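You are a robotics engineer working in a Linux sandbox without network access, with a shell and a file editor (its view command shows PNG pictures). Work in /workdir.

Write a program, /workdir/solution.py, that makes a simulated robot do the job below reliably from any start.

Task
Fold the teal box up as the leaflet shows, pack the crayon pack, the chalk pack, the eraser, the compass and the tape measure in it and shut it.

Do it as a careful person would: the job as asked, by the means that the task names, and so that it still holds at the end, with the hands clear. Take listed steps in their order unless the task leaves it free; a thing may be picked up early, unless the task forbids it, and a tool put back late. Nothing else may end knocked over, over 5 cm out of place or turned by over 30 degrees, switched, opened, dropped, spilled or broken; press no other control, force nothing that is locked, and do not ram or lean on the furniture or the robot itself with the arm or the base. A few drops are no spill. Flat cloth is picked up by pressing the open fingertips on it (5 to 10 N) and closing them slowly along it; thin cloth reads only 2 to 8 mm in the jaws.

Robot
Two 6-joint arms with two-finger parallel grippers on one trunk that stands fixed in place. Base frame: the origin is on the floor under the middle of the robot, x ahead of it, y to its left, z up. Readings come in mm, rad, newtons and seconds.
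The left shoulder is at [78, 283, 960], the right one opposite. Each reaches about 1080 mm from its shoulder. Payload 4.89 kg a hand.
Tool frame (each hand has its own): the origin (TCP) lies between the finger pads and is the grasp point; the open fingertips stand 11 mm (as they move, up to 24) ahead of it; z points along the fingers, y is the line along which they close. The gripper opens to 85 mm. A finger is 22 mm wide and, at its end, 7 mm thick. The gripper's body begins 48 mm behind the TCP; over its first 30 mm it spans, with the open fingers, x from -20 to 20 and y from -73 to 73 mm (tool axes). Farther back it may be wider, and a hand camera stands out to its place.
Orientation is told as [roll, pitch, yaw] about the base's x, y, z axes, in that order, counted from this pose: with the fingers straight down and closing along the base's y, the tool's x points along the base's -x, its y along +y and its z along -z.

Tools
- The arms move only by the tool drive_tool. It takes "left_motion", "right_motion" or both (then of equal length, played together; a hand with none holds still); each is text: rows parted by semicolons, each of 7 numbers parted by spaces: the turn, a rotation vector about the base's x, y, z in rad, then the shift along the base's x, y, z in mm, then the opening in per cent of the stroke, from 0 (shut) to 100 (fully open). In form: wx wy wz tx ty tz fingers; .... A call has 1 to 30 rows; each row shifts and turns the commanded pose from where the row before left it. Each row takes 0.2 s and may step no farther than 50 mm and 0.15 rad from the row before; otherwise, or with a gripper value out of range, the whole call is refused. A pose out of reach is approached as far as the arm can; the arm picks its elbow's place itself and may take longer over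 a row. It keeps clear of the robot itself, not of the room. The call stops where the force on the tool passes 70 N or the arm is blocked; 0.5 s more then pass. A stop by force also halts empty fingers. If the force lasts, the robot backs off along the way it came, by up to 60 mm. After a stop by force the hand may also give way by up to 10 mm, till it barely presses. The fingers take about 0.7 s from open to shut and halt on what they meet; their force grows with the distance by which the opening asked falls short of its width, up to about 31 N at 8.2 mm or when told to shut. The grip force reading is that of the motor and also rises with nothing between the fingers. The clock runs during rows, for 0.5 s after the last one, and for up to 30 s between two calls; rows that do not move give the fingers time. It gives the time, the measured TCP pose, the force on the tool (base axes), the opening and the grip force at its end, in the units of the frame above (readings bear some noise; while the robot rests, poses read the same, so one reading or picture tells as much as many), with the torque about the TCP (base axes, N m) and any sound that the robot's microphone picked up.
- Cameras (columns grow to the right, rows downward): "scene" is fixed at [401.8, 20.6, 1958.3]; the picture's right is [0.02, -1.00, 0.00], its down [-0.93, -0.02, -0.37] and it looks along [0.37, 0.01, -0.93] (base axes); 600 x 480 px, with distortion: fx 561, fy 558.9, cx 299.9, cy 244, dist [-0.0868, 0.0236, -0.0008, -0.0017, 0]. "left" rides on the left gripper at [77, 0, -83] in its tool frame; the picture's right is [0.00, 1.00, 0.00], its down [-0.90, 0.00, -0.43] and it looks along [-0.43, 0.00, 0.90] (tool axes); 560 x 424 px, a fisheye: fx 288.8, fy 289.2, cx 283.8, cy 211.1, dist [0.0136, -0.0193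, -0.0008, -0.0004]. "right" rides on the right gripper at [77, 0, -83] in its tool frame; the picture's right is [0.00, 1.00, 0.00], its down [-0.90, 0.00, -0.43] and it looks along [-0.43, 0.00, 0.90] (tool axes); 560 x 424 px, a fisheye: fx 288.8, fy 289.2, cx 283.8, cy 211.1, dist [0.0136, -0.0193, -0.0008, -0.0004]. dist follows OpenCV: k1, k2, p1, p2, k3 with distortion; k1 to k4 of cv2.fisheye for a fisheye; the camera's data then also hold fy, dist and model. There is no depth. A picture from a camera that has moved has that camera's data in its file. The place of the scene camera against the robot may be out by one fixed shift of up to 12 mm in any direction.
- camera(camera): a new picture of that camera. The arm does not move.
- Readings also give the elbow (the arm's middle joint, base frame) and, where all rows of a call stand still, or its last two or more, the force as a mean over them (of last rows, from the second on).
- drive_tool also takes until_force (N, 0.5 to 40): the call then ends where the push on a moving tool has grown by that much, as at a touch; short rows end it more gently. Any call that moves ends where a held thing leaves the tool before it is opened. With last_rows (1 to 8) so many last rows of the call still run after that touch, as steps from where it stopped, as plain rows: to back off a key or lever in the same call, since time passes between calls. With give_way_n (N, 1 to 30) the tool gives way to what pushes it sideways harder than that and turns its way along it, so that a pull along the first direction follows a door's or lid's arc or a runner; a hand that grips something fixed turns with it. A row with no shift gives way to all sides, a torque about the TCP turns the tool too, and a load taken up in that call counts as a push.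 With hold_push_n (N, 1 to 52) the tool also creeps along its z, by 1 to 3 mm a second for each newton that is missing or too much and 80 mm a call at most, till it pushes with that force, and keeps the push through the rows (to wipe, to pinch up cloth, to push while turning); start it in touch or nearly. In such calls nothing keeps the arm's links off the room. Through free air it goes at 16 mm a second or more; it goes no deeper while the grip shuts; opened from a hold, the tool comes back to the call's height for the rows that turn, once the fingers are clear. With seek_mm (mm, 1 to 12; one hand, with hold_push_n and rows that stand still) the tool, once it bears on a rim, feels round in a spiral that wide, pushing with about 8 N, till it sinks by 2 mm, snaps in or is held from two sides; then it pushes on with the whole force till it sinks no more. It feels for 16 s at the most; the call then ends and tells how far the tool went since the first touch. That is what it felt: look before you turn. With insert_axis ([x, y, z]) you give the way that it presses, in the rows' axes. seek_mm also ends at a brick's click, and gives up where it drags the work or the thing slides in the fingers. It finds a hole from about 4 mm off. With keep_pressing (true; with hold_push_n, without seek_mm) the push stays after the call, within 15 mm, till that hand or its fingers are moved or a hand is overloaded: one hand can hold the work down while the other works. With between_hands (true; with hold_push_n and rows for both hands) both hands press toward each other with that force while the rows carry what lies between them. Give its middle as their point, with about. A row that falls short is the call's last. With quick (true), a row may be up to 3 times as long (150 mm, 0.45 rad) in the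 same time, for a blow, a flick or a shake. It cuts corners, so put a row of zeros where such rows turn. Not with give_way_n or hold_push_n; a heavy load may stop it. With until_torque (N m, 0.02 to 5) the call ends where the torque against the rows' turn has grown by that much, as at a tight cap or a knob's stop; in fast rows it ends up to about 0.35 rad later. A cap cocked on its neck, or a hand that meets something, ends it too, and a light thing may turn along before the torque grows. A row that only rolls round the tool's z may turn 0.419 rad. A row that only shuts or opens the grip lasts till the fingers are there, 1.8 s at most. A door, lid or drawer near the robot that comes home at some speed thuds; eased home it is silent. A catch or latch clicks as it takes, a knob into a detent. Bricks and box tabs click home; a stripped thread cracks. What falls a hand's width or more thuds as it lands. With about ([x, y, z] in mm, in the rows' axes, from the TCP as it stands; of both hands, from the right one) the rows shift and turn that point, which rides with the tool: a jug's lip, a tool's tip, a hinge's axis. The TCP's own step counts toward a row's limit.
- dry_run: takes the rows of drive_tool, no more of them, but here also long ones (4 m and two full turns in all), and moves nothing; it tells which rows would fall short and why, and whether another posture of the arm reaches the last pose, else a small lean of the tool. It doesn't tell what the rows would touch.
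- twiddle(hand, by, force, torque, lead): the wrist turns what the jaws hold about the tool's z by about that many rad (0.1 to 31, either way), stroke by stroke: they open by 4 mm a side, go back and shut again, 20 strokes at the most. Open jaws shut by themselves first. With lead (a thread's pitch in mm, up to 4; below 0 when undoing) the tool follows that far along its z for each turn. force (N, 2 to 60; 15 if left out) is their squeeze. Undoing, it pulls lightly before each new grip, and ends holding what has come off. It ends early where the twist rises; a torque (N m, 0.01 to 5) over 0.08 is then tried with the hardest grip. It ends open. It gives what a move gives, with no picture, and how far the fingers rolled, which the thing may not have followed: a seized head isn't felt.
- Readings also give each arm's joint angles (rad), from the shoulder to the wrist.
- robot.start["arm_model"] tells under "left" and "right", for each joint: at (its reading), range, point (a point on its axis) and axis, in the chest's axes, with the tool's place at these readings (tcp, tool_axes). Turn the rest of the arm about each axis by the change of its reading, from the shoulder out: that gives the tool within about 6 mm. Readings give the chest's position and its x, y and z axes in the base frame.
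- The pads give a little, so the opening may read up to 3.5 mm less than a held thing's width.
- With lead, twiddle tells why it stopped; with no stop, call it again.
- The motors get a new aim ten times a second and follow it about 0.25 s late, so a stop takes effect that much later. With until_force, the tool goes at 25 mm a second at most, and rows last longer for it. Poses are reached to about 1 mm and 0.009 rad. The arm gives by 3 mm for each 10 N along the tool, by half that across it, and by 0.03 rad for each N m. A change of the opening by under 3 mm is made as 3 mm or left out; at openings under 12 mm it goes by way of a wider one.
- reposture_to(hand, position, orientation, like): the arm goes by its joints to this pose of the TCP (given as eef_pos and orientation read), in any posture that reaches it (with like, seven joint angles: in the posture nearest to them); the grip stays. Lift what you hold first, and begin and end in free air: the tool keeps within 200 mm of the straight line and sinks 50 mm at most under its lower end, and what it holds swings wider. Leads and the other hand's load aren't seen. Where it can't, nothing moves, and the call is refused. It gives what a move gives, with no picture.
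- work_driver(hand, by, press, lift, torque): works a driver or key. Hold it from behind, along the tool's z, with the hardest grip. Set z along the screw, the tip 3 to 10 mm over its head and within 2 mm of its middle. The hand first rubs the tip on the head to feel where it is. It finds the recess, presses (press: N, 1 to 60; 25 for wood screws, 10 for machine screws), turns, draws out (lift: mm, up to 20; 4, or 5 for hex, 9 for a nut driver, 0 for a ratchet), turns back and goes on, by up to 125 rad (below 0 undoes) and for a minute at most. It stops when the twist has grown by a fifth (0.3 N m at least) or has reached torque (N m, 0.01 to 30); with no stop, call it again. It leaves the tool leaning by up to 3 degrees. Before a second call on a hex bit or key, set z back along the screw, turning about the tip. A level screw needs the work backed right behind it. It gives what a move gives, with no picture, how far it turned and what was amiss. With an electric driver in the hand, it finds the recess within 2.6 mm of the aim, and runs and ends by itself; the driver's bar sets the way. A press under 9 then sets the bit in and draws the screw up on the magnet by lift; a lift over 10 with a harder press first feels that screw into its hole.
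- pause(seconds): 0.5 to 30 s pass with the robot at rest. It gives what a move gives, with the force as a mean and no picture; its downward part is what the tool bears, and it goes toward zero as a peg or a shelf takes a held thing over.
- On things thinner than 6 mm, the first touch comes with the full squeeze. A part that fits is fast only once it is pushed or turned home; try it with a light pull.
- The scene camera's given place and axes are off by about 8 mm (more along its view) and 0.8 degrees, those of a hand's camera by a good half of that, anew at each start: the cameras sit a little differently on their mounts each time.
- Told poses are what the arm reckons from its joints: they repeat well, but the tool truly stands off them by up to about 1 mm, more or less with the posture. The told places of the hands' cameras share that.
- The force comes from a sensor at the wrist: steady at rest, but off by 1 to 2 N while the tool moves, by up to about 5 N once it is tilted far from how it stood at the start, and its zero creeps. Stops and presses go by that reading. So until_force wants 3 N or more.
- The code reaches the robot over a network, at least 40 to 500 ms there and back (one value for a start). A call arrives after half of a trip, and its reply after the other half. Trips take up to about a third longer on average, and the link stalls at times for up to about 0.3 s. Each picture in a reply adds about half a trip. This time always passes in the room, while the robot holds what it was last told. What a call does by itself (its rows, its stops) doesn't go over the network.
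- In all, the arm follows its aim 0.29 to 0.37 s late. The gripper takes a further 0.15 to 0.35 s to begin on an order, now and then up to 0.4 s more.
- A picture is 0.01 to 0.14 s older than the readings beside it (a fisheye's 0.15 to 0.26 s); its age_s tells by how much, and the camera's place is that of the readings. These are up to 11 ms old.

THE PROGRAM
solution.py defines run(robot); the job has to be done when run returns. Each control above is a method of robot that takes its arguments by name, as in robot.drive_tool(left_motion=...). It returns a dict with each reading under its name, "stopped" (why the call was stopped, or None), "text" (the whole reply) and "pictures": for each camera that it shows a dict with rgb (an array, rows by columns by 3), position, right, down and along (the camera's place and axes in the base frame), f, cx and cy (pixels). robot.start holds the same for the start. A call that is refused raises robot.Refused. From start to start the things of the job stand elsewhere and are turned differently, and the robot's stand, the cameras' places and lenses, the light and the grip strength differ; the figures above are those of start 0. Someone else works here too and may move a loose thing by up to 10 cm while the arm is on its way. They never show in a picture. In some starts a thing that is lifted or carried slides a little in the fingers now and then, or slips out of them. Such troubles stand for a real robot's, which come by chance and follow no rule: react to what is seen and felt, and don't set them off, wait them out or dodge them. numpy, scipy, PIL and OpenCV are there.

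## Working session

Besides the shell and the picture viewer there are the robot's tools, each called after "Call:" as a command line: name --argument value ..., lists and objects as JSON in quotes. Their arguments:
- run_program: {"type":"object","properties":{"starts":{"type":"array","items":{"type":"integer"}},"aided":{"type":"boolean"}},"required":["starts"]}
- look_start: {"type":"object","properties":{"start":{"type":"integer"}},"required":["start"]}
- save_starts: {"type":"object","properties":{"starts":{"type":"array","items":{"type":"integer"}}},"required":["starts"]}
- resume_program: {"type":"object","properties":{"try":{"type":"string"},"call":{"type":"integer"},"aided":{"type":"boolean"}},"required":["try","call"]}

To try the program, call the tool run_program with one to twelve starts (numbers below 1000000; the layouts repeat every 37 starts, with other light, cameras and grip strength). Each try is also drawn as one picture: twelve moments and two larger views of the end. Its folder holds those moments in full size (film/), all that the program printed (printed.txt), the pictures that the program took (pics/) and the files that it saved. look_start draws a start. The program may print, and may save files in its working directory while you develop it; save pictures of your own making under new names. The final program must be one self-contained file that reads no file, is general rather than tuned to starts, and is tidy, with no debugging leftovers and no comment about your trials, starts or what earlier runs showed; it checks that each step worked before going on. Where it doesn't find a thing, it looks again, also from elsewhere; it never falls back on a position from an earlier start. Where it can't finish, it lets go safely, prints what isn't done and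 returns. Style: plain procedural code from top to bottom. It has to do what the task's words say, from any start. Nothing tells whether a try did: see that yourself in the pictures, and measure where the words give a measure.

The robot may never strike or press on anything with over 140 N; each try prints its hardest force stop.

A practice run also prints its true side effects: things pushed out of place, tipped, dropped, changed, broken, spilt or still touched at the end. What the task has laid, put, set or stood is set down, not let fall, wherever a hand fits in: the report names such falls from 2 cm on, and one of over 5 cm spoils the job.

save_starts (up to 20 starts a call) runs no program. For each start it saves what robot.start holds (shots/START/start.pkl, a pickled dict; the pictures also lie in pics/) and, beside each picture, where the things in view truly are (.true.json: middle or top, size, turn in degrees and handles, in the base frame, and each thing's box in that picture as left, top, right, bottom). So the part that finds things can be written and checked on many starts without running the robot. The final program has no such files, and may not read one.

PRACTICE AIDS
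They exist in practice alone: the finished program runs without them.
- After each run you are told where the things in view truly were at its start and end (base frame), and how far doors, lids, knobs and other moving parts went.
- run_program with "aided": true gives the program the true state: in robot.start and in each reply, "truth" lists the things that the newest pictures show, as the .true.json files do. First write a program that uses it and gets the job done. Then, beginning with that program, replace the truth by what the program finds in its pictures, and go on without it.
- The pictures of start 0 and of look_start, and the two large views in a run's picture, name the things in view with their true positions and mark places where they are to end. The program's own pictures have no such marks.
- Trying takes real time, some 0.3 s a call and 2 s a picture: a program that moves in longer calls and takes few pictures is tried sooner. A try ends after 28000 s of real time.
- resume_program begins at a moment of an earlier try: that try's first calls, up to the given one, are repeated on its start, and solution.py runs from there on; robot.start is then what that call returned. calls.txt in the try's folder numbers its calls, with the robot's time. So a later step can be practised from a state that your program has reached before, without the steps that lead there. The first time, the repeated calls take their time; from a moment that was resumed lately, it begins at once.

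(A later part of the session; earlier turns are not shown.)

Call:
run_program --starts '[16,18,19,21,22,23,24,25,26,27,28,29]' --aided true

```text
start 16: the program ran to its end; ended at 798 s after 414 calls; force stops 0; side effects: kit tape was dropped, not set down; picture: runs/063_start16/film.png
truly, at the start (base frame, mm): teal box middle [803.0, -35.0, 741.0], turned 0.0 degrees; crayon pack middle [672.0, 319.0, 749.0], turned -142.0 degrees; teal box inside top [803.0, -33.0, 743.0], turned 0.0 degrees; chalk pack middle [846.0, 365.0, 750.0], turned 144.0 degrees; eraser middle [908.0, -332.0, 748.0], turned 81.0 degrees; compass middle [836.0, -458.0, 748.0], turned 109.0 degrees; tape measure middle [744.0, -441.0, 749.0], turned -62.0 degrees; teal box left back ear middle [678.0, 66.0, 741.0], turned to 0.0 degrees (shut 90.0, open 0.0); teal box left lid wing middle [688.0, 165.0, 741.0], turned to 0.0 degrees (shut 90.0, open 0.0); teal box left side middle [677.0, -34.0, 741.0], turned to 0.0 degrees (shut 90.0, open 0.0); teal box left front ear middle [677.0, -137.0, 741.0], turned to -0.0 degrees (shut 90.0, open 0.0); teal box back wall middle [803.0, 66.0, 741.0], turned to -0.0 degrees (shut 90.0, open 0.0); teal box lid middle [804.0, 162.0, 741.0], turned to 0.0 degrees (shut 90.0, open 0.0); teal box inner wall middle [803.0, -190.0, 741.0], turned to 0.0 degrees (shut 90.0, open 0.0); teal box lid flap middle [804.0, 253.0, 741.0], turned to 0.0 degrees (shut 90.0, open 0.0); teal box wall top middle [803.0, -163.0, 741.0], turned to -0.0 degrees (shut 90.0, open 0.0)
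truly, at the end (base frame, mm): teal box middle [781.0, -39.0, 742.0], turned 0.0 degrees; crayon pack middle [672.0, 319.0, 749.0], turned -142.0 degrees; teal box inside top [781.0, -37.0, 743.0], turned 0.0 degrees; chalk pack middle [869.0, 310.0, 750.0], turned -180.0 degrees; eraser middle [908.0, -332.0, 748.0], turned 81.0 degrees; compass middle [836.0, -458.0, 748.0], turned 109.0 degrees; tape measure middle [1115.0, -87.0, 766.0], turned 11.0 degrees
truly, parts that move: teal box left back ear turns from 90 (shut) to 0 (open) degrees: 0 at the start, -41 to 148.4 on the way, 84.5 at the end; teal box left lid wing turns from 90 (shut) to 0 (open) degrees: 0 at the start, 0 to 161.9 on the way, 96.4 at the end; teal box left side turns from 90 (shut) to 0 (open) degrees: 0 at the start, 0 to 149.7 on the way, 90.5 at the end; teal box left front ear turns from 90 (shut) to 0 (open) degrees: -0 at the start, -41.1 to 150.9 on the way, 89.6 at the end; teal box back wall turns from 90 (shut) to 0 (open) degrees: -0 at the start, -0.4 to 0.3 on the way, -0.1 at the end; teal box lid turns from 90 (shut) to 0 (open) degrees: 0 at the start, -0.3 to 0.2 on the way, 0 at the end; teal box inner wall turns from 90 (shut) to 0 (open) degrees: 0 at the start, 0 to 140 on the way, 86.9 at the end; teal box lid flap turns from 90 (shut) to 0 (open) degrees: 0 at the start, -0.1 to 89.4 on the way, 44 at the end
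Trouble in packing: the tape measure was not found.
Trouble in packing: the tape measure was not found.
Trouble in packing: the tape measure was not found.
Not done packing

start 18: the program ran to its end; ended at 1847 s after 899 calls; force stops 0; side effects: kit compass was dropped, not set down; chalk pack was let fall 5 cm into its place; compass was let fall 6 cm into its place; picture: runs/063_start18/film.png
truly, at the start (base frame, mm): teal box middle [818.0, -98.0, 741.0], turned 3.0 degrees; crayon pack middle [749.0, 352.0, 749.0], turned -160.0 degrees; teal box inside top [818.0, -97.0, 743.0], turned 3.0 degrees; chalk pack middle [950.0, 231.0, 750.0], turned 88.0 degrees; eraser middle [731.0, -335.0, 748.0], turned -176.0 degrees; compass middle [897.0, -340.0, 748.0], turned 23.0 degrees; tape measure middle [926.0, -414.0, 749.0], turned 178.0 degrees; teal box left lid wing middle [693.0, 95.0, 741.0], turned to 0.0 degrees (shut 90.0, open 0.0); teal box left back ear middle [688.0, -5.0, 741.0], turned to 0.0 degrees (shut 90.0, open 0.0); teal box left front ear middle [698.0, -207.0, 741.0], turned to -0.0 degrees (shut 90.0, open 0.0); teal box inner wall middle [827.0, -253.0, 741.0], turned to -0.0 degrees (shut 90.0, open 0.0); teal box wall top middle [825.0, -226.0, 741.0], turned to -0.0 degrees (shut 90.0, open 0.0); teal box left side middle [693.0, -105.0, 741.0], turned to 0.0 degrees (shut 90.0, open 0.0); teal box lid middle [808.0, 98.0, 741.0], turned to 0.0 degrees (shut 90.0, open 0.0); teal box front wall middle [824.0, -199.0, 741.0], turned to -0.0 degrees (shut 90.0, open 0.0); teal box lid flap middle [803.0, 188.0, 741.0], turned to 0.0 degrees (shut 90.0, open 0.0)
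truly, at the end (base frame, mm): teal box middle [779.0, -26.0, 741.0], turned -1.0 degrees; crayon pack middle [740.0, 19.0, 752.0], turned 179.0 degrees; teal box inside top [779.0, -24.0, 743.0], turned -1.0 degrees; chalk pack middle [840.0, 220.0, 773.0], turned 179.0 degrees; eraser middle [731.0, -335.0, 748.0], turned -176.0 degrees; compass middle [824.0, 8.0, 751.0], turned 87.0 degrees; tape measure middle [820.0, -53.0, 752.0], turned 117.0 degrees; teal box left lid wing middle [686.0, 175.0, 760.0], turned to 96.0 degrees (shut 90.0, open 0.0)
truly, parts that move: teal box left lid wing turns from 90 (shut) to 0 (open) degrees: 0 at the start, 0 to 161.4 on the way, 96 at the end; teal box left back ear turns from 90 (shut) to 0 (open) degrees: 0 at the start, -35.6 to 149.6 on the way, 85.8 at the end; teal box left front ear turns from 90 (shut) to 0 (open) degrees: -0 at the start, -35.7 to 151.2 on the way, 89.6 at the end; teal box inner wall turns from 90 (shut) to 0 (open) degrees: -0 at the start, -0 to 137.7 on the way, 86.4 at the end; teal box wall top turns from 90 (shut) to 0 (open) degrees: -0 at the start, -0 to 94.9 on the way, 92.8 at the end; teal box left side turns from 90 (shut) to 0 (open) degrees: 0 at the start, 0 to 148.4 on the way, 89.6 at the end; teal box lid turns from 90 (shut) to 0 (open) degrees: 0 at the start, -0.3 to 0.2 on the way, -0 at the end; teal box front wall turns from 90 (shut) to 0 (open) degrees: -0 at the start, -0 to 90.7 on the way, 89.4 at the end
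Trouble in folding the sides: something lies in the way.
Trouble in packing: the chalk pack could not be put in the box.
Trouble in packing: the chalk pack could not be put in the box.
Trouble in packing: the chalk pack could not be put in the box.
Not done packing

start 19: the program ran to its end; ended at 1251 s after 545 calls; force stops 0; side effects: compass was let fall 4 cm into its place; picture: runs/063_start19/film.png
truly, at the start (base frame, mm): teal box middle [792.0, -95.0, 741.0], turned 18.0 degrees; crayon pack middle [849.0, 432.0, 749.0], turned 157.0 degrees; teal box inside top [792.0, -94.0, 743.0], turned 18.0 degrees; chalk pack middle [867.0, 256.0, 750.0], turned -157.0 degrees; eraser middle [956.0, -346.0, 748.0], turned -99.0 degrees; compass middle [864.0, -359.0, 748.0], turned -5.0 degrees; tape measure middle [721.0, -409.0, 749.0], turned 173.0 degrees; teal box left lid wing middle [620.0, 57.0, 741.0], turned to 0.0 degrees (shut 90.0, open 0.0); teal box lid flap middle [702.0, 177.0, 741.0], turned to 0.0 degrees (shut 90.0, open 0.0); teal box left front ear middle [705.0, -232.0, 741.0], turned to -0.0 degrees (shut 90.0, open 0.0); teal box left back ear middle [641.0, -40.0, 741.0], turned to 0.0 degrees (shut 90.0, open 0.0); teal box lid middle [730.0, 91.0, 741.0], turned to -0.0 degrees (shut 90.0, open 0.0); teal box left side middle [673.0, -135.0, 741.0], turned to 0.0 degrees (shut 90.0, open 0.0); teal box back wall middle [760.0, 0.0, 741.0], turned to -0.0 degrees (shut 90.0, open 0.0); teal box wall top middle [832.0, -217.0, 741.0], turned to -0.0 degrees (shut 90.0, open 0.0); teal box inner wall middle [841.0, -243.0, 741.0], turned to -0.0 degrees (shut 90.0, open 0.0)
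truly, at the end (base frame, mm): teal box middle [778.0, -128.0, 741.0], turned 0.0 degrees; crayon pack middle [849.0, 432.0, 749.0], turned 157.0 degrees; teal box inside top [778.0, -126.0, 743.0], turned 0.0 degrees; chalk pack middle [733.0, 288.0, 750.0], turned 180.0 degrees; eraser middle [956.0, -346.0, 748.0], turned -99.0 degrees; compass middle [854.0, -185.0, 766.0], turned -2.0 degrees; tape measure middle [818.0, -152.0, 752.0], turned 147.0 degrees
truly, parts that move: teal box left lid wing turns from 90 (shut) to 0 (open) degrees: 0 at the start, 0 to 161.2 on the way, 96 at the end; teal box lid flap turns from 90 (shut) to 0 (open) degrees: 0 at the start, -0.1 to 87.5 on the way, 43.9 at the end; teal box left front ear turns from 90 (shut) to 0 (open) degrees: -0 at the start, -46.4 to 151.6 on the way, 89.6 at the end; teal box left back ear turns from 90 (shut) to 0 (open) degrees: 0 at the start, -46.3 to 148.3 on the way, 85 at the end; teal box lid turns from 90 (shut) to 0 (open) degrees: -0 at the start, -0.3 to 0.2 on the way, -0 at the end; teal box left side turns from 90 (shut) to 0 (open) degrees: 0 at the start, 0 to 151.1 on the way, 90.4 at the end; teal box back wall turns from 90 (shut) to 0 (open) degrees: -0 at the start, -0.7 to 0.4 on the way, 0 at the end; teal box wall top turns from 90 (shut) to 0 (open) degrees: -0 at the start, -0 to 94.5 on the way, 92.8 at the end
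Trouble in folding the lid's wings and flap: something lies in the way.
Trouble in folding the lid's wings and flap: something lies in the way.
Trouble in packing: the compass was not found.
Trouble in packing: the compass was not found.
Trouble in packing: the compass was not found.
Not done packing

start 21: the program ran to its end; ended at 1178 s after 504 calls; force stops 0; side effects: kit eraser was dropped, not set down; eraser was let fall 5 cm into its place; picture: runs/063_start21/film.png
truly, at the start (base frame, mm): teal box middle [806.0, -56.0, 741.0], turned 18.0 degrees; crayon pack middle [922.0, 355.0, 749.0], turned -7.0 degrees; teal box inside top [805.0, -54.0, 743.0], turned 18.0 degrees; chalk pack middle [778.0, 424.0, 750.0], turned -9.0 degrees; eraser middle [948.0, -343.0, 748.0], turned -88.0 degrees; compass middle [864.0, -296.0, 748.0], turned 100.0 degrees; tape measure middle [763.0, -441.0, 749.0], turned 132.0 degrees; teal box left lid wing middle [634.0, 98.0, 741.0], turned to 0.0 degrees (shut 90.0, open 0.0); teal box left front ear middle [718.0, -192.0, 741.0], turned to -0.0 degrees (shut 90.0, open 0.0); teal box left back ear middle [655.0, 1.0, 741.0], turned to 0.0 degrees (shut 90.0, open 0.0); teal box lid flap middle [717.0, 217.0, 741.0], turned to 0.0 degrees (shut 90.0, open 0.0); teal box left side middle [686.0, -95.0, 741.0], turned to 0.0 degrees (shut 90.0, open 0.0); teal box lid middle [745.0, 131.0, 741.0], turned to -0.0 degrees (shut 90.0, open 0.0); teal box back wall middle [774.0, 40.0, 741.0], turned to -0.0 degrees (shut 90.0, open 0.0); teal box wall top middle [845.0, -178.0, 741.0], turned to -0.0 degrees (shut 90.0, open 0.0); teal box front wall middle [837.0, -152.0, 741.0],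 turned to -0.0 degrees (shut 90.0, open 0.0)
truly, at the end (base frame, mm): teal box middle [781.0, -19.0, 741.0], turned 0.0 degrees; crayon pack middle [742.0, 27.0, 752.0], turned 0.0 degrees; teal box inside top [781.0, -17.0, 743.0], turned 0.0 degrees; chalk pack middle [743.0, -31.0, 753.0], turned 0.0 degrees; eraser middle [750.0, -70.0, 751.0], turned 180.0 degrees; compass middle [825.0, 13.0, 751.0], turned 160.0 degrees; tape measure middle [825.0, -47.0, 752.0], turned -53.0 degrees
truly, parts that move: teal box left lid wing turns from 90 (shut) to 0 (open) degrees: 0 at the start, 0 to 159.7 on the way, 94.1 at the end; teal box left front ear turns from 90 (shut) to 0 (open) degrees: -0 at the start, -38.1 to 150.1 on the way, 89.6 at the end; teal box left back ear turns from 90 (shut) to 0 (open) degrees: 0 at the start, -38.1 to 148.1 on the way, 89.4 at the end; teal box lid flap turns from 90 (shut) to 0 (open) degrees: 0 at the start, 0 to 104 on the way, 86.2 at the end; teal box left side turns from 90 (shut) to 0 (open) degrees: 0 at the start, 0 to 149 on the way, 90 at the end; teal box lid turns from 90 (shut) to 0 (open) degrees: -0 at the start, -0.4 to 93.1 on the way, 93.1 at the end; teal box back wall turns from 90 (shut) to 0 (open) degrees: -0 at the start, -1 to 90.5 on the way, 87.4 at the end; teal box wall top turns from 90 (shut) to 0 (open) degrees: -0 at the start, -0 to 95 on the way, 92.2 at the end
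Trouble in folding the sides: something lies in the way.
Trouble in folding the sides: something lies in the way.

start 22: the program ran to its end; ended at 1170 s after 566 calls; force stops 0; side effects: kit tape was dropped, not set down; tape measure was let fall 7 cm into its place; picture: runs/063_start22/film.png
truly, at the start (base frame, mm): teal box middle [753.0, 11.0, 741.0], turned 3.0 degrees; crayon pack middle [854.0, 449.0, 749.0], turned -134.0 degrees; teal box inside top [753.0, 12.0, 743.0], turned 3.0 degrees; chalk pack middle [721.0, 408.0, 750.0], turned -130.0 degrees; eraser middle [767.0, -336.0, 748.0], turned 83.0 degrees; compass middle [845.0, -282.0, 748.0], turned -134.0 degrees; tape measure middle [742.0, -247.0, 749.0], turned -87.0 degrees; teal box left lid wing middle [627.0, 203.0, 741.0], turned to 0.0 degrees (shut 90.0, open 0.0); teal box lid flap middle [737.0, 298.0, 741.0], turned to 0.0 degrees (shut 90.0, open 0.0); teal box left back ear middle [622.0, 104.0, 741.0], turned to 0.0 degrees (shut 90.0, open 0.0); teal box lid middle [742.0, 207.0, 741.0], turned to 0.0 degrees (shut 90.0, open 0.0); teal box left front ear middle [633.0, -98.0, 741.0], turned to -0.0 degrees (shut 90.0, open 0.0); teal box back wall middle [747.0, 111.0, 741.0], turned to -0.0 degrees (shut 90.0, open 0.0); teal box inner wall middle [761.0, -144.0, 741.0], turned to -0.0 degrees (shut 90.0, open 0.0); teal box wall top middle [760.0, -117.0, 741.0], turned to -0.0 degrees (shut 90.0, open 0.0); teal box left side middle [627.0, 4.0, 741.0], turned to 0.0 degrees (shut 90.0, open 0.0)
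truly, at the end (base frame, mm): teal box middle [764.0, -3.0, 741.0], turned 1.0 degrees; crayon pack middle [804.0, 42.0, 752.0], turned -179.0 degrees; teal box inside top [764.0, -1.0, 743.0], turned 1.0 degrees; chalk pack middle [800.0, -10.0, 753.0], turned -179.0 degrees; eraser middle [793.0, -51.0, 756.0], turned 2.0 degrees; compass middle [718.0, 30.0, 751.0], turned -42.0 degrees; tape measure middle [720.0, -36.0, 752.0], turned -72.0 degrees
truly, parts that move: teal box left lid wing turns from 90 (shut) to 0 (open) degrees: 0 at the start, 0 to 160.9 on the way, 94.8 at the end; teal box lid flap turns from 90 (shut) to 0 (open) degrees: 0 at the start, 0 to 99.6 on the way, 86 at the end; teal box left back ear turns from 90 (shut) to 0 (open) degrees: 0 at the start, -41.2 to 149.2 on the way, 89.4 at the end; teal box lid turns from 90 (shut) to 0 (open) degrees: 0 at the start, -0.5 to 93.1 on the way, 93.1 at the end; teal box left front ear turns from 90 (shut) to 0 (open) degrees: -0 at the start, -41.2 to 152.2 on the way, 89.6 at the end; teal box back wall turns from 90 (shut) to 0 (open) degrees: -0 at the start, -0.8 to 90.5 on the way, 87.4 at the end; teal box inner wall turns from 90 (shut) to 0 (open) degrees: -0 at the start, -0 to 132 on the way, 88.2 at the end; teal box wall top turns from 90 (shut) to 0 (open) degrees: -0 at the start, -0 to 94.2 on the way, 91.5 at the end

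start 23: the program ran to its end; ended at 906 s after 474 calls; force stops 0; side effects: kit compass was dropped, not set down; compass was let fall 5 cm into its place; picture: runs/063_start23/film.png
truly, at the start (base frame, mm): teal box middle [810.0, 6.0, 741.0], turned 1.0 degrees; crayon pack middle [823.0, 399.0, 749.0], turned -171.0 degrees; teal box inside top [810.0, 8.0, 743.0], turned 1.0 degrees; chalk pack middle [713.0, 484.0, 750.0], turned -118.0 degrees; eraser middle [712.0, -274.0, 748.0], turned 18.0 degrees; compass middle [861.0, -241.0, 748.0], turned -72.0 degrees; tape measure middle [807.0, -368.0, 749.0], turned 76.0 degrees; teal box left lid wing middle [691.0, 203.0, 741.0], turned to 0.0 degrees (shut 90.0, open 0.0); teal box left back ear middle [682.0, 104.0, 741.0], turned to 0.0 degrees (shut 90.0, open 0.0); teal box lid middle [806.0, 203.0, 741.0], turned to 0.0 degrees (shut 90.0, open 0.0); teal box lid flap middle [804.0, 294.0, 741.0], turned to 0.0 degrees (shut 90.0, open 0.0); teal box left side middle [684.0, 4.0, 741.0], turned to 0.0 degrees (shut 90.0, open 0.0); teal box back wall middle [808.0, 107.0, 741.0], turned to -0.0 degrees (shut 90.0, open 0.0); teal box left front ear middle [687.0, -98.0, 741.0], turned to -0.0 degrees (shut 90.0, open 0.0); teal box right lid wing middle [921.0, 208.0, 741.0], turned to 0.0 degrees (shut 90.0, open 0.0); teal box right back ear middle [933.0, 109.0, 741.0], turned to 0.0 degrees (shut 90.0, open 0.0)
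truly, at the end (base frame, mm): teal box middle [782.0, -14.0, 741.0], turned 0.0 degrees; crayon pack middle [823.0, 399.0, 749.0], turned -171.0 degrees; teal box inside top [782.0, -12.0, 743.0], turned 0.0 degrees; chalk pack middle [713.0, 484.0, 750.0], turned -118.0 degrees; eraser middle [712.0, -274.0, 748.0], turned 18.0 degrees; compass middle [855.0, -71.0, 766.0], turned 5.0 degrees; tape measure middle [824.0, -40.0, 752.0], turned 129.0 degrees; teal box left lid wing middle [687.0, 186.0, 760.0], turned to 95.4 degrees (shut 90.0, open 0.0)
truly, parts that move: teal box left lid wing turns from 90 (shut) to 0 (open) degrees: 0 at the start, 0 to 160.5 on the way, 95.4 at the end; teal box left back ear turns from 90 (shut) to 0 (open) degrees: 0 at the start, -39.9 to 150.1 on the way, 85.1 at the end; teal box lid turns from 90 (shut) to 0 (open) degrees: 0 at the start, -0.3 to 0.2 on the way, -0 at the end; teal box lid flap turns from 90 (shut) to 0 (open) degrees: 0 at the start, 0 to 87.2 on the way, 42.9 at the end; teal box left side turns from 90 (shut) to 0 (open) degrees: 0 at the start, 0 to 149.4 on the way, 90 at the end; teal box back wall turns from 90 (shut) to 0 (open) degrees: -0 at the start, -0.5 to 0.3 on the way, 0 at the end; teal box left front ear turns from 90 (shut) to 0 (open) degrees: -0 at the start, -39.9 to 150.5 on the way, 89.6 at the end; teal box right lid wing turns from 90 (shut) to 0 (open) degrees: 0 at the start, 0 to 161.7 on the way, 96.2 at the end
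Trouble in packing: the compass was not found.
Trouble in packing: there is no room for the fingers round the compass.
Trouble in packing: there is no room for the fingers round the compass.
Not done packing

start 24: the program ran to its end; ended at 1178 s after 573 calls; force stops 0; side effects: kit eraser was dropped, not set down; eraser was let fall 6 cm into its place; picture: runs/063_start24/film.png
truly, at the start (base frame, mm): teal box middle [758.0, -58.0, 741.0], turned 17.0 degrees; crayon pack middle [744.0, 351.0, 749.0], turned -102.0 degrees; teal box inside top [757.0, -56.0, 743.0], turned 17.0 degrees; chalk pack middle [843.0, 357.0, 750.0], turned -136.0 degrees; eraser middle [907.0, -288.0, 748.0], turned -61.0 degrees; compass middle [772.0, -298.0, 748.0], turned 43.0 degrees; tape measure middle [795.0, -397.0, 749.0], turned -51.0 degrees; teal box left front ear middle [667.0, -192.0, 741.0], turned to -0.0 degrees (shut 90.0, open 0.0); teal box lid flap middle [675.0, 218.0, 741.0], turned to 0.0 degrees (shut 90.0, open 0.0); teal box lid middle [701.0, 130.0, 741.0], turned to -0.0 degrees (shut 90.0, open 0.0); teal box inner wall middle [802.0, -206.0, 741.0], turned to -0.0 degrees (shut 90.0, open 0.0); teal box left lid wing middle [590.0, 100.0, 741.0], turned to 0.0 degrees (shut 90.0, open 0.0); teal box wall top middle [794.0, -180.0, 741.0], turned to -0.0 degrees (shut 90.0, open 0.0); teal box right lid wing middle [811.0, 166.0, 741.0], turned to 0.0 degrees (shut 90.0, open 0.0); teal box front wall middle [786.0, -154.0, 741.0], turned to -0.0 degrees (shut 90.0, open 0.0); teal box left side middle [637.0, -94.0, 741.0], turned to 0.0 degrees (shut 90.0, open 0.0)
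truly, at the end (base frame, mm): teal box middle [768.0, -44.0, 741.0], turned 0.0 degrees; crayon pack middle [727.0, 4.0, 752.0], turned -180.0 degrees; teal box inside top [768.0, -43.0, 743.0], turned 0.0 degrees; chalk pack middle [736.0, -55.0, 753.0], turned -179.0 degrees; eraser middle [756.0, -88.0, 756.0], turned -8.0 degrees; compass middle [812.0, -10.0, 751.0], turned 63.0 degrees; tape measure middle [814.0, -75.0, 752.0], turned -44.0 degrees
truly, parts that move: teal box left front ear turns from 90 (shut) to 0 (open) degrees: -0 at the start, -44.6 to 150.3 on the way, 89.6 at the end; teal box lid flap turns from 90 (shut) to 0 (open) degrees: 0 at the start, 0 to 101.3 on the way, 86.2 at the end; teal box lid turns from 90 (shut) to 0 (open) degrees: -0 at the start, -0.4 to 93.1 on the way, 93.1 at the end; teal box inner wall turns from 90 (shut) to 0 (open) degrees: -0 at the start, -0 to 139.7 on the way, 87.1 at the end; teal box left lid wing turns from 90 (shut) to 0 (open) degrees: 0 at the start, 0 to 161 on the way, 95 at the end; teal box wall top turns from 90 (shut) to 0 (open) degrees: -0 at the start, -0 to 95.1 on the way, 92.3 at the end; teal box right lid wing turns from 90 (shut) to 0 (open) degrees: 0 at the start, 0 to 163.2 on the way, 96 at the end; teal box front wall turns from 90 (shut) to 0 (open) degrees: -0 at the start, -0.2 to 90.7 on the way, 89.4 at the end
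Trouble in folding the sides: something lies in the way.
Trouble in folding the sides: something lies in the way.

start 25: the program ran to its end; ended at 1136 s after 545 calls; force stops 2, the hardest at 72 N; side effects: none; picture: runs/063_start25/film.png
truly, at the start (base frame, mm): teal box middle [801.0, -75.0, 741.0], turned -9.0 degrees; crayon pack middle [853.0, 316.0, 749.0], turned -6.0 degrees; teal box inside top [801.0, -73.0, 743.0], turned -9.0 degrees; chalk pack middle [717.0, 275.0, 750.0], turned -79.0 degrees; eraser middle [840.0, -519.0, 748.0], turned -164.0 degrees; compass middle [829.0, -389.0, 748.0], turned -156.0 degrees; tape measure middle [684.0, -358.0, 749.0], turned -6.0 degrees; teal box inner wall middle [776.0, -228.0, 741.0], turned to -0.0 degrees (shut 90.0, open 0.0); teal box left front ear middle [661.0, -156.0, 741.0], turned to -0.0 degrees (shut 90.0, open 0.0); teal box wall top middle [781.0, -201.0, 741.0], turned to -0.0 degrees (shut 90.0, open 0.0); teal box front wall middle [785.0, -174.0, 741.0], turned to -0.0 degrees (shut 90.0, open 0.0); teal box left lid wing middle [719.0, 140.0, 741.0], turned to 0.0 degrees (shut 90.0, open 0.0); teal box left back ear middle [693.0, 44.0, 741.0], turned to 0.0 degrees (shut 90.0, open 0.0); teal box left side middle [677.0, -55.0, 741.0], turned to 0.0 degrees (shut 90.0, open 0.0); teal box right front ear middle [909.0, -196.0, 741.0], turned to -0.0 degrees (shut 90.0, open 0.0); teal box lid middle [832.0, 119.0, 741.0], turned to 0.0 degrees (shut 90.0, open 0.0)
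truly, at the end (base frame, mm): teal box middle [795.0, -164.0, 741.0], turned -4.0 degrees; crayon pack middle [758.0, -116.0, 752.0], turned -4.0 degrees; teal box inside top [795.0, -162.0, 743.0], turned -4.0 degrees; chalk pack middle [756.0, -171.0, 761.0], turned -4.0 degrees; eraser middle [760.0, -209.0, 751.0], turned -5.0 degrees; compass middle [842.0, -130.0, 751.0], turned -121.0 degrees; tape measure middle [835.0, -197.0, 752.0], turned -70.0 degrees; teal box left front ear middle [718.0, -232.0, 765.0], turned to 89.6 degrees (shut 90.0, open 0.0)
truly, parts that move: teal box inner wall turns from 90 (shut) to 0 (open) degrees: -0 at the start, -0 to 139.1 on the way, 85.9 at the end; teal box left front ear turns from 90 (shut) to 0 (open) degrees: -0 at the start, -40.3 to 151.9 on the way, 89.6 at the end; teal box wall top turns from 90 (shut) to 0 (open) degrees: -0 at the start, -0 to 95.1 on the way, 93.3 at the end; teal box front wall turns from 90 (shut) to 0 (open) degrees: -0 at the start, -0.2 to 90.7 on the way, 89.4 at the end; teal box left lid wing turns from 90 (shut) to 0 (open) degrees: 0 at the start, 0 to 159.2 on the way, 94.6 at the end; teal box left back ear turns from 90 (shut) to 0 (open) degrees: 0 at the start, -40.3 to 150.8 on the way, 88.3 at the end; teal box left side turns from 90 (shut) to 0 (open) degrees: 0 at the start, 0 to 149.5 on the way, 91.6 at the end; teal box right front ear turns from 90 (shut) to 0 (open) degrees: -0 at the start, -51.2 to 152.3 on the way, 89.6 at the end
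Trouble in folding the lid's wings and flap: something lies in the way.
Trouble in folding the lid's wings and flap: something lies in the way.
Trouble in shutting the lid: the lid is not shut.
Trouble in shutting the lid: stopped in row 11 (left hand): the force on the tool passed its limit at 72 N (the readings are from after the stop); the commanded pose is now the measured one.
Trouble in shutting the lid: stopped in row 11 (left hand): the force on the tool passed its limit at 72 N (the readings are from after the stop); the commanded pose is now the measured one.
Not done shutting the lid

start 26: the program ran to its end; ended at 1046 s after 463 calls; force stops 0; side effects: none; picture: runs/063_start26/film.png
truly, at the start (base frame, mm): teal box middle [759.0, -25.0, 741.0], turned -1.0 degrees; crayon pack middle [882.0, 387.0, 749.0], turned 144.0 degrees; teal box inside top [759.0, -23.0, 743.0], turned -1.0 degrees; chalk pack middle [690.0, 359.0, 750.0], turned -56.0 degrees; eraser middle [880.0, -433.0, 748.0], turned 82.0 degrees; compass middle [860.0, -322.0, 748.0], turned -115.0 degrees; tape measure middle [760.0, -320.0, 749.0], turned -52.0 degrees; teal box left lid wing middle [646.0, 176.0, 741.0], turned to 0.0 degrees (shut 90.0, open 0.0); teal box lid flap middle [762.0, 262.0, 741.0], turned to 0.0 degrees (shut 90.0, open 0.0); teal box lid middle [761.0, 171.0, 741.0], turned to 0.0 degrees (shut 90.0, open 0.0); teal box left back ear middle [634.0, 77.0, 741.0], turned to 0.0 degrees (shut 90.0, open 0.0); teal box back wall middle [760.0, 76.0, 741.0], turned to -0.0 degrees (shut 90.0, open 0.0); teal box left front ear middle [632.0, -126.0, 741.0], turned to -0.0 degrees (shut 90.0, open 0.0); teal box right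 lid wing middle [876.0, 173.0, 741.0], turned to 0.0 degrees (shut 90.0, open 0.0); teal box inner wall middle [757.0, -180.0, 741.0], turned to -0.0 degrees (shut 90.0, open 0.0); teal box wall top middle [757.0, -153.0, 741.0], turned to -0.0 degrees (shut 90.0, open 0.0)
truly, at the end (base frame, mm): teal box middle [771.0, -29.0, 741.0], turned -1.0 degrees; crayon pack middle [732.0, 16.0, 752.0], turned 179.0 degrees; teal box inside top [771.0, -27.0, 743.0], turned -1.0 degrees; chalk pack middle [733.0, -39.0, 761.0], turned -1.0 degrees; eraser middle [739.0, -74.0, 751.0], turned -1.0 degrees; compass middle [816.0, 6.0, 751.0], turned -129.0 degrees; tape measure middle [811.0, -58.0, 752.0], turned 174.0 degrees
truly, parts that move: teal box left lid wing turns from 90 (shut) to 0 (open) degrees: 0 at the start, 0 to 158.2 on the way, 93.4 at the end; teal box lid flap turns from 90 (shut) to 0 (open) degrees: 0 at the start, -0.1 to 109.8 on the way, 86.4 at the end; teal box lid turns from 90 (shut) to 0 (open) degrees: 0 at the start, -0.4 to 93.2 on the way, 93.2 at the end; teal box left back ear turns from 90 (shut) to 0 (open) degrees: 0 at the start, -44.7 to 150.4 on the way, 89.4 at the end; teal box back wall turns from 90 (shut) to 0 (open) degrees: -0 at the start, -0.8 to 90.5 on the way, 87.4 at the end; teal box left front ear turns from 90 (shut) to 0 (open) degrees: -0 at the start, -44.7 to 152.1 on the way, 89.6 at the end; teal box right lid wing turns from 90 (shut) to 0 (open) degrees: 0 at the start, 0 to 161.8 on the way, 95.4 at the end; teal box inner wall turns from 90 (shut) to 0 (open) degrees: -0 at the start, -0 to 136.9 on the way, 89.6 at the end

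start 27: the program ran to its end; ended at 1017 s after 532 calls; force stops 0; side effects: kit compass was dropped, not set down; compass was let fall 5 cm into its place; picture: runs/063_start27/film.png
truly, at the start (base frame, mm): teal box middle [758.0, -26.0, 741.0], turned 5.0 degrees; crayon pack middle [735.0, 400.0, 749.0], turned 52.0 degrees; teal box inside top [758.0, -24.0, 743.0], turned 5.0 degrees; chalk pack middle [900.0, 449.0, 750.0], turned -164.0 degrees; eraser middle [778.0, -274.0, 748.0], turned 5.0 degrees; compass middle [910.0, -249.0, 748.0], turned -120.0 degrees; tape measure middle [811.0, -353.0, 749.0], turned 53.0 degrees; teal box left front ear middle [642.0, -139.0, 741.0], turned to -0.0 degrees (shut 90.0, open 0.0); teal box left lid wing middle [626.0, 163.0, 741.0], turned to 0.0 degrees (shut 90.0, open 0.0); teal box inner wall middle [772.0, -180.0, 741.0], turned to -0.0 degrees (shut 90.0, open 0.0); teal box wall top middle [770.0, -153.0, 741.0], turned to -0.0 degrees (shut 90.0, open 0.0); teal box lid flap middle [733.0, 261.0, 741.0], turned to 0.0 degrees (shut 90.0, open 0.0); teal box lid middle [741.0, 170.0, 741.0], turned to 0.0 degrees (shut 90.0, open 0.0); teal box front wall middle [767.0, -126.0, 741.0], turned to -0.0 degrees (shut 90.0, open 0.0); teal box left back ear middle [624.0, 63.0, 741.0], turned to 0.0 degrees (shut 90.0, open 0.0); teal box back wall middle [749.0, 75.0, 741.0], turned to -0.0 degrees (shut 90.0, open 0.0)
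truly, at the end (base frame, mm): teal box middle [770.0, -47.0, 741.0], turned 0.0 degrees; crayon pack middle [735.0, 400.0, 749.0], turned 52.0 degrees; teal box inside top [770.0, -45.0, 743.0], turned 0.0 degrees; chalk pack middle [866.0, 346.0, 750.0], turned -180.0 degrees; eraser middle [727.0, -326.0, 748.0], turned 0.0 degrees; compass middle [858.0, -88.0, 767.0], turned -92.0 degrees; tape measure middle [814.0, -71.0, 752.0], turned -8.0 degrees
truly, parts that move: teal box left front ear turns from 90 (shut) to 0 (open) degrees: -0 at the start, -47.2 to 150.6 on the way, 89.6 at the end; teal box left lid wing turns from 90 (shut) to 0 (open) degrees: 0 at the start, 0 to 161.2 on the way, 95.9 at the end; teal box inner wall turns from 90 (shut) to 0 (open) degrees: -0 at the start, -0 to 138 on the way, 86.7 at the end; teal box wall top turns from 90 (shut) to 0 (open) degrees: -0 at the start, -0 to 93.8 on the way, 92.4 at the end; teal box lid flap turns from 90 (shut) to 0 (open) degrees: 0 at the start, -0.1 to 91.1 on the way, 45 at the end; teal box lid turns from 90 (shut) to 0 (open) degrees: 0 at the start, -0.3 to 0.2 on the way, -0 at the end; teal box front wall turns from 90 (shut) to 0 (open) degrees: -0 at the start, -0.2 to 90.7 on the way, 89.4 at the end; teal box left back ear turns from 90 (shut) to 0 (open) degrees: 0 at the start, -47.1 to 149.9 on the way, 85.1 at the end
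Trouble in folding the lid's wings and flap: something lies in the way.
Trouble in folding the lid's wings and flap: something lies in the way.
Trouble in packing: the compass was not found.
Trouble in packing: the compass was not found.
Trouble in packing: the compass was not found.
Not done packing

start 28: the program ran to its end; ended at 1238 s after 532 calls; force stops 0; side effects: kit tape was dropped, not set down; tape measure was let fall 6 cm into its place; picture: runs/063_start28/film.png
truly, at the start (base frame, mm): teal box middle [788.0, -39.0, 741.0], turned 24.0 degrees; crayon pack middle [896.0, 328.0, 749.0], turned 113.0 degrees; teal box inside top [787.0, -38.0, 743.0], turned 24.0 degrees; chalk pack middle [791.0, 419.0, 750.0], turned 30.0 degrees; eraser middle [853.0, -353.0, 748.0], turned -103.0 degrees; compass middle [877.0, -279.0, 748.0], turned -85.0 degrees; tape measure middle [938.0, -413.0, 749.0], turned 49.0 degrees; teal box lid flap middle [671.0, 224.0, 741.0], turned to 0.0 degrees (shut 90.0, open 0.0); teal box left lid wing middle [602.0, 96.0, 741.0], turned to 0.0 degrees (shut 90.0, open 0.0); teal box lid middle [708.0, 140.0, 741.0], turned to -0.0 degrees (shut 90.0, open 0.0); teal box right lid wing middle [812.0, 190.0, 741.0], turned to 0.0 degrees (shut 90.0, open 0.0); teal box left front ear middle [714.0, -184.0, 741.0], turned to -0.0 degrees (shut 90.0, open 0.0); teal box back wall middle [747.0, 53.0, 741.0], turned to -0.0 degrees (shut 90.0, open 0.0); teal box left back ear middle [632.0, 2.0, 741.0], turned to 0.0 degrees (shut 90.0, open 0.0); teal box inner wall middle [850.0, -181.0, 741.0], turned to -0.0 degrees (shut 90.0, open 0.0); teal box wall top middle [839.0, -156.0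, 741.0], turned to -0.0 degrees (shut 90.0, open 0.0)
truly, at the end (base frame, mm): teal box middle [783.0, -22.0, 741.0], turned -1.0 degrees; crayon pack middle [748.0, 24.0, 752.0], turned 179.0 degrees; teal box inside top [783.0, -21.0, 743.0], turned -1.0 degrees; chalk pack middle [746.0, -35.0, 753.0], turned -1.0 degrees; eraser middle [752.0, -70.0, 756.0], turned 179.0 degrees; compass middle [827.0, 14.0, 751.0], turned 22.0 degrees; tape measure middle [823.0, -55.0, 752.0], turned -151.0 degrees
truly, parts that move: teal box lid flap turns from 90 (shut) to 0 (open) degrees: 0 at the start, 0 to 103.2 on the way, 86.2 at the end; teal box left lid wing turns from 90 (shut) to 0 (open) degrees: 0 at the start, 0 to 160.3 on the way, 94.5 at the end; teal box lid turns from 90 (shut) to 0 (open) degrees: -0 at the start, -0.4 to 93.1 on the way, 93.1 at the end; teal box right lid wing turns from 90 (shut) to 0 (open) degrees: 0 at the start, 0 to 161.3 on the way, 95.1 at the end; teal box left front ear turns from 90 (shut) to 0 (open) degrees: -0 at the start, -44.6 to 150.9 on the way, 89.6 at the end; teal box back wall turns from 90 (shut) to 0 (open) degrees: -0 at the start, -0.7 to 90.5 on the way, 87.4 at the end; teal box left back ear turns from 90 (shut) to 0 (open) degrees: 0 at the start, -44.6 to 148.4 on the way, 89.4 at the end; teal box inner wall turns from 90 (shut) to 0 (open) degrees: -0 at the start, -0 to 140.1 on the way, 87.5 at the end
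Trouble in folding the sides: something lies in the way.
Trouble in folding the sides: something lies in the way.

start 29: the program ran to its end; ended at 1113 s after 519 calls; force stops 0; side effects: none; picture: runs/063_start29/film.png
truly, at the start (base frame, mm): teal box middle [806.0, -138.0, 741.0], turned 6.0 degrees; crayon pack middle [784.0, 389.0, 749.0], turned -61.0 degrees; teal box inside top [805.0, -136.0, 743.0], turned 6.0 degrees; chalk pack middle [909.0, 292.0, 750.0], turned 63.0 degrees; eraser middle [809.0, -374.0, 748.0], turned -94.0 degrees; compass middle [887.0, -400.0, 748.0], turned -93.0 degrees; tape measure middle [727.0, -428.0, 749.0], turned 79.0 degrees; teal box left lid wing middle [671.0, 49.0, 741.0], turned to 0.0 degrees (shut 90.0, open 0.0); teal box left back ear middle [671.0, -50.0, 741.0], turned to 0.0 degrees (shut 90.0, open 0.0); teal box left front ear middle [691.0, -252.0, 741.0], turned to -0.0 degrees (shut 90.0, open 0.0); teal box lid flap middle [777.0, 148.0, 741.0], turned to 0.0 degrees (shut 90.0, open 0.0); teal box lid middle [786.0, 58.0, 741.0], turned to 0.0 degrees (shut 90.0, open 0.0); teal box left side middle [681.0, -150.0, 741.0], turned to 0.0 degrees (shut 90.0, open 0.0); teal box back wall middle [796.0, -37.0, 741.0], turned to -0.0 degrees (shut 90.0, open 0.0); teal box inner wall middle [821.0, -292.0, 741.0], turned to -0.0 degrees (shut 90.0, open 0.0); teal box wall top middle [818.0, -265.0, 741.0], turned to -0.0 degrees (shut 90.0, open 0.0)
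truly, at the end (base frame, mm): teal box middle [781.0, -72.0, 741.0], turned 0.0 degrees; crayon pack middle [742.0, -27.0, 752.0], turned 1.0 degrees; teal box inside top [781.0, -71.0, 743.0], turned 0.0 degrees; chalk pack middle [744.0, -87.0, 753.0], turned 0.0 degrees; eraser middle [752.0, -123.0, 751.0], turned 180.0 degrees; compass middle [825.0, -39.0, 751.0], turned -42.0 degrees; tape measure middle [824.0, -104.0, 752.0], turned -119.0 degrees
truly, parts that move: teal box left lid wing turns from 90 (shut) to 0 (open) degrees: 0 at the start, 0 to 159.5 on the way, 94 at the end; teal box left back ear turns from 90 (shut) to 0 (open) degrees: 0 at the start, -45.1 to 149.6 on the way, 89.4 at the end; teal box left front ear turns from 90 (shut) to 0 (open) degrees: -0 at the start, -45.2 to 151.4 on the way, 89.6 at the end; teal box lid flap turns from 90 (shut) to 0 (open) degrees: 0 at the start, -0.1 to 107.8 on the way, 86.1 at the end; teal box lid turns from 90 (shut) to 0 (open) degrees: 0 at the start, -0.4 to 93.2 on the way, 93.2 at the end; teal box left side turns from 90 (shut) to 0 (open) degrees: 0 at the start, 0 to 150.8 on the way, 90.2 at the end; teal box back wall turns from 90 (shut) to 0 (open) degrees: -0 at the start, -0.8 to 90.5 on the way, 87.4 at the end; teal box inner wall turns from 90 (shut) to 0 (open) degrees: -0 at the start, -0 to 139 on the way, 87.3 at the end
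Trouble in folding the lid's wings and flap: something lies in the way.
Trouble in folding the lid's wings and flap: something lies in the way.
```

```bash
cd /workdir; for s in 16 19 23 27; do echo == $s; dev/l 063 $s 'STAGE 5' 200 | grep -v '^ m\|^LOOK\|^CHECK\|None$\|WITHDRAW' | sed 's/find_thing:[0-9]* //' | cut -c1-130 | head -22; done
```

```text
== 16
STAGE 5 call 314 620s packing
FIND 319 630s tape measure tape m(-38,-400,0 y0 t0 l0) s0.57 err(-0.2,-1.5,-0.5,0) T0
MEAS 323 tape m(-38,-400,0 y0 t0 l0) err(-0.6,-1.8,-0.5,0) T0 [(48, 48), (41, 48)]
WAY ('right', array([0, 0, -18, 2]), 'e19 tw2')
DROP tape measure vd -75 h 96
PRINT Trouble in packing: the tape measure was not found.
PRINT Trouble in packing: the tape measure was not found.
PRINT Trouble in packing: the tape measure was not found.
PRINT Not done packing
== 19
STAGE 5 call 327 785s packing
FIND 332 796s tape measure tape m(-57,-284,0 y0 t0 l0) s0.55 err(-2.3,0.2,-0.5,0) T0
MEAS 336 tape m(-56,-283,0 y0 t0 l0) err(-3.3,-0.0,-0.5,0) T0 [(43, 48), (48, 48)]
WAY ('right', array([0, 0, -18, 2]), 'e19 tw-1')
DROP tape measure vd -75 h 96
FIND 348 831s tape measure tape m(24,-141,0 y0 t0 l0) s0.90 err(-2.3,-1.2,-0.5,0) T180
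MEAS 352 tape m(24,-140,0 y0 t0 l0) err(-2.3,-1.7,-0.5,0) T180 [(46, 48), (46, 46)]
WAY ('right', array([0, 0, -18, 2]), 'e18 tw18')
PUT tape m(43,-29,3 y-60 t0 l0) e18 True o 56.2
FIND 364 870s compass compas(86,-233,0 y0 t0 l0) s0.84 err(-0.7,-1.0,-0.5,0) T0
MEAS 368 compas(86,-233,0 y0 t0 l0) err(-0.9,-1.4,-0.5,0) T0 [(24, 24), (20, 24)]
WAY ('right', array([0, 0, -12, 2]), 'e19 tw-4')
DROP compass vd -74 h 95
FIND 380 904s compass compas(176,-69,0 y0 t0 l0) s0.50 err(-101.3,9.1,17.5,0) T93
FIND 388 923s compass compas(-66,414,0 y0 t0 l0) s0.57 err(142.7,-473.9,17.5,0) T93
FIND 395 938s compass compas(141,-373,0 y0 t0 l0) s0.49 err(-67.1,312.5,17.5,0) T93
FIND 401 950s compass compas(139,-172,0 y0 t0 l0) s0.50 err(-64.4,111.6,17.5,0) T93
FIND 407 962s compass compas(139,28,0 y0 t0 l0) s0.45 err(-63.3,-88.5,17.5,0) T93
FIND 414 979s compass compas(129,230,0 y0 t0 l0) s0.50 err(-53.2,-290.6,17.5,0) T93
FIND 420 990s compass compas(-68,415,0 y0 t0 l0) s0.57 err(144.7,-474.4,17.5,0) T93
PRINT Trouble in packing: the compass was not found.
FIND 439 1030s compass compas(-19,412,0 y0 t0 l0) s0.57 err(96.3,-471.9,17.5,0) T93
== 23
STAGE 5 call 270 541s packing
FIND 275 550s tape measure tape m(25,-358,0 y0 t0 l0) s0.52 err(1.4,1.6,-0.5,0) T0
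MEAS 279 tape m(26,-357,0 y0 t0 l0) err(-0.1,1.1,-0.5,0) T0 [(40, 46), (46, 46)]
WAY ('right', array([0, 0, -18, 2]), 'e19 tw-4')
DROP tape measure vd -86 h 96
FIND 291 580s tape measure tape m(49,-155,0 y0 t0 l0) s0.88 err(3.0,-0.7,-0.5,0) T180
MEAS 295 tape m(50,-155,0 y0 t0 l0) err(2.4,-0.5,-0.5,0) T180 [(44, 48), (46, 46)]
WAY ('right', array([0, 0, -18, 2]), 'e19 tw-3')
PUT tape m(43,-29,3 y-60 t0 l0) e18 True o 56.4
FIND 307 613s compass compas(81,-229,0 y0 t0 l0) s0.85 err(-0.6,-0.7,-0.5,0) T0
MEAS 311 compas(80,-228,0 y0 t0 l1) err(-0.2,-1.0,-0.5,0) T0 [(47, 48), (44, 46)]
WAY ('right', array([0, 0, -12, 2]), 'e19 tw2')
DROP compass vd -15 h 95
FIND 323 647s compass compas(159,23,0 y0 t0 l0) s0.53 err(-83.7,-81.4,18.5,0) T93
FIND 331 661s compass compas(-81,475,0 y0 t0 l0) s0.54 err(155.1,-534.5,18.5,0) T93
FIND 338 674s compass compas(-113,-465,0 y0 t0 l0) s0.51 err(189.1,406.0,18.5,0) T93
FIND 344 683s compass compas(136,-284,0 y0 t0 l0) s0.50 err(-61.0,224.7,18.5,0) T93
FIND 350 692s compass compas(136,-84,0 y0 t0 l0) s0.52 err(-61.2,25.5,18.5,0) T93
FIND 357 706s compass compas(136,104,0 y0 t0 l0) s0.53 err(-61.4,-163.2,18.5,0) T93
FIND 363 715s compass compas(135,303,0 y0 t0 l0) s0.52 err(-60.5,-361.4,18.5,0) T93
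FIND 369 724s compass compas(-82,473,0 y0 t0 l0) s0.57 err(156.1,-531.9,18.5,0) T93
PRINT Trouble in packing: the compass was not found.
== 27
STAGE 5 call 327 659s packing
FIND 332 667s tape measure tape m(39,-309,0 y0 t0 l0) s0.56 err(0.8,1.2,-0.5,0) T0
MEAS 336 tape m(41,-310,0 y0 t0 l0) err(-0.6,1.6,-0.5,0) T0 [(48, 48), (48, 48)]
WAY ('right', array([0, 0, -18, 2]), 'e18 tw-5')
PUT tape m(43,-29,3 y-60 t0 l0) e18 True o 56.6
FIND 348 700s compass compas(141,-204,0 y0 t0 l0) s0.82 err(-1.4,-0.6,-0.5,0) T0
MEAS 352 compas(141,-204,0 y0 t0 l1) err(-1.6,-0.8,-0.5,0) T0 [(48, 48), (46, 48)]
WAY ('right', array([0, 0, -12, 2]), 'e19 tw4')
DROP compass vd -21 h 95
FIND 363 728s compass compas(165,22,0 y0 t0 l0) s0.48 err(-78.0,-65.0,18.5,0) T93
FIND 371 743s compass compas(68,390,0 y0 t0 l0) s0.59 err(19.4,-433.3,18.5,0) T93
FIND 380 758s compass compas(152,-257,0 y0 t0 l0) s0.50 err(-65.3,213.2,18.5,0) T93
FIND 386 767s compass compas(152,-57,0 y0 t0 l0) s0.47 err(-65.1,13.5,18.5,0) T93
FIND 393 781s compass compas(144,141,0 y0 t0 l0) s0.53 err(-57.3,-184.3,18.5,0) T93
FIND 399 790s compass compas(123,391,0 y0 t0 l0) s0.58 err(-35.6,-434.6,18.5,0) T93
FIND 405 799s compass compas(147,542,0 y0 t0 l0) s0.48 err(-59.6,-585.1,18.5,0) T93
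PRINT Trouble in packing: the compass was not found.
FIND 422 828s compass compas(73,392,0 y0 t0 l0) s0.59 err(14.2,-435.2,18.5,0) T93
FIND 430 842s compass compas(73,392,0 y0 t0 l0) s0.58 err(14.2,-435.6,18.5,0) T93
FIND 439 857s compass compas(152,-256,0 y0 t0 l0) s0.50 err(-65.8,212.5,18.5,0) T93
FIND 445 866s compass compas(151,-61,0 y0 t0 l0) s0.51 err(-64.7,17.2,18.5,0) T93
FIND 452 880s compass compas(146,143,0 y0 t0 l0) s0.52 err(-58.6,-186.0,18.5,0) T93
```

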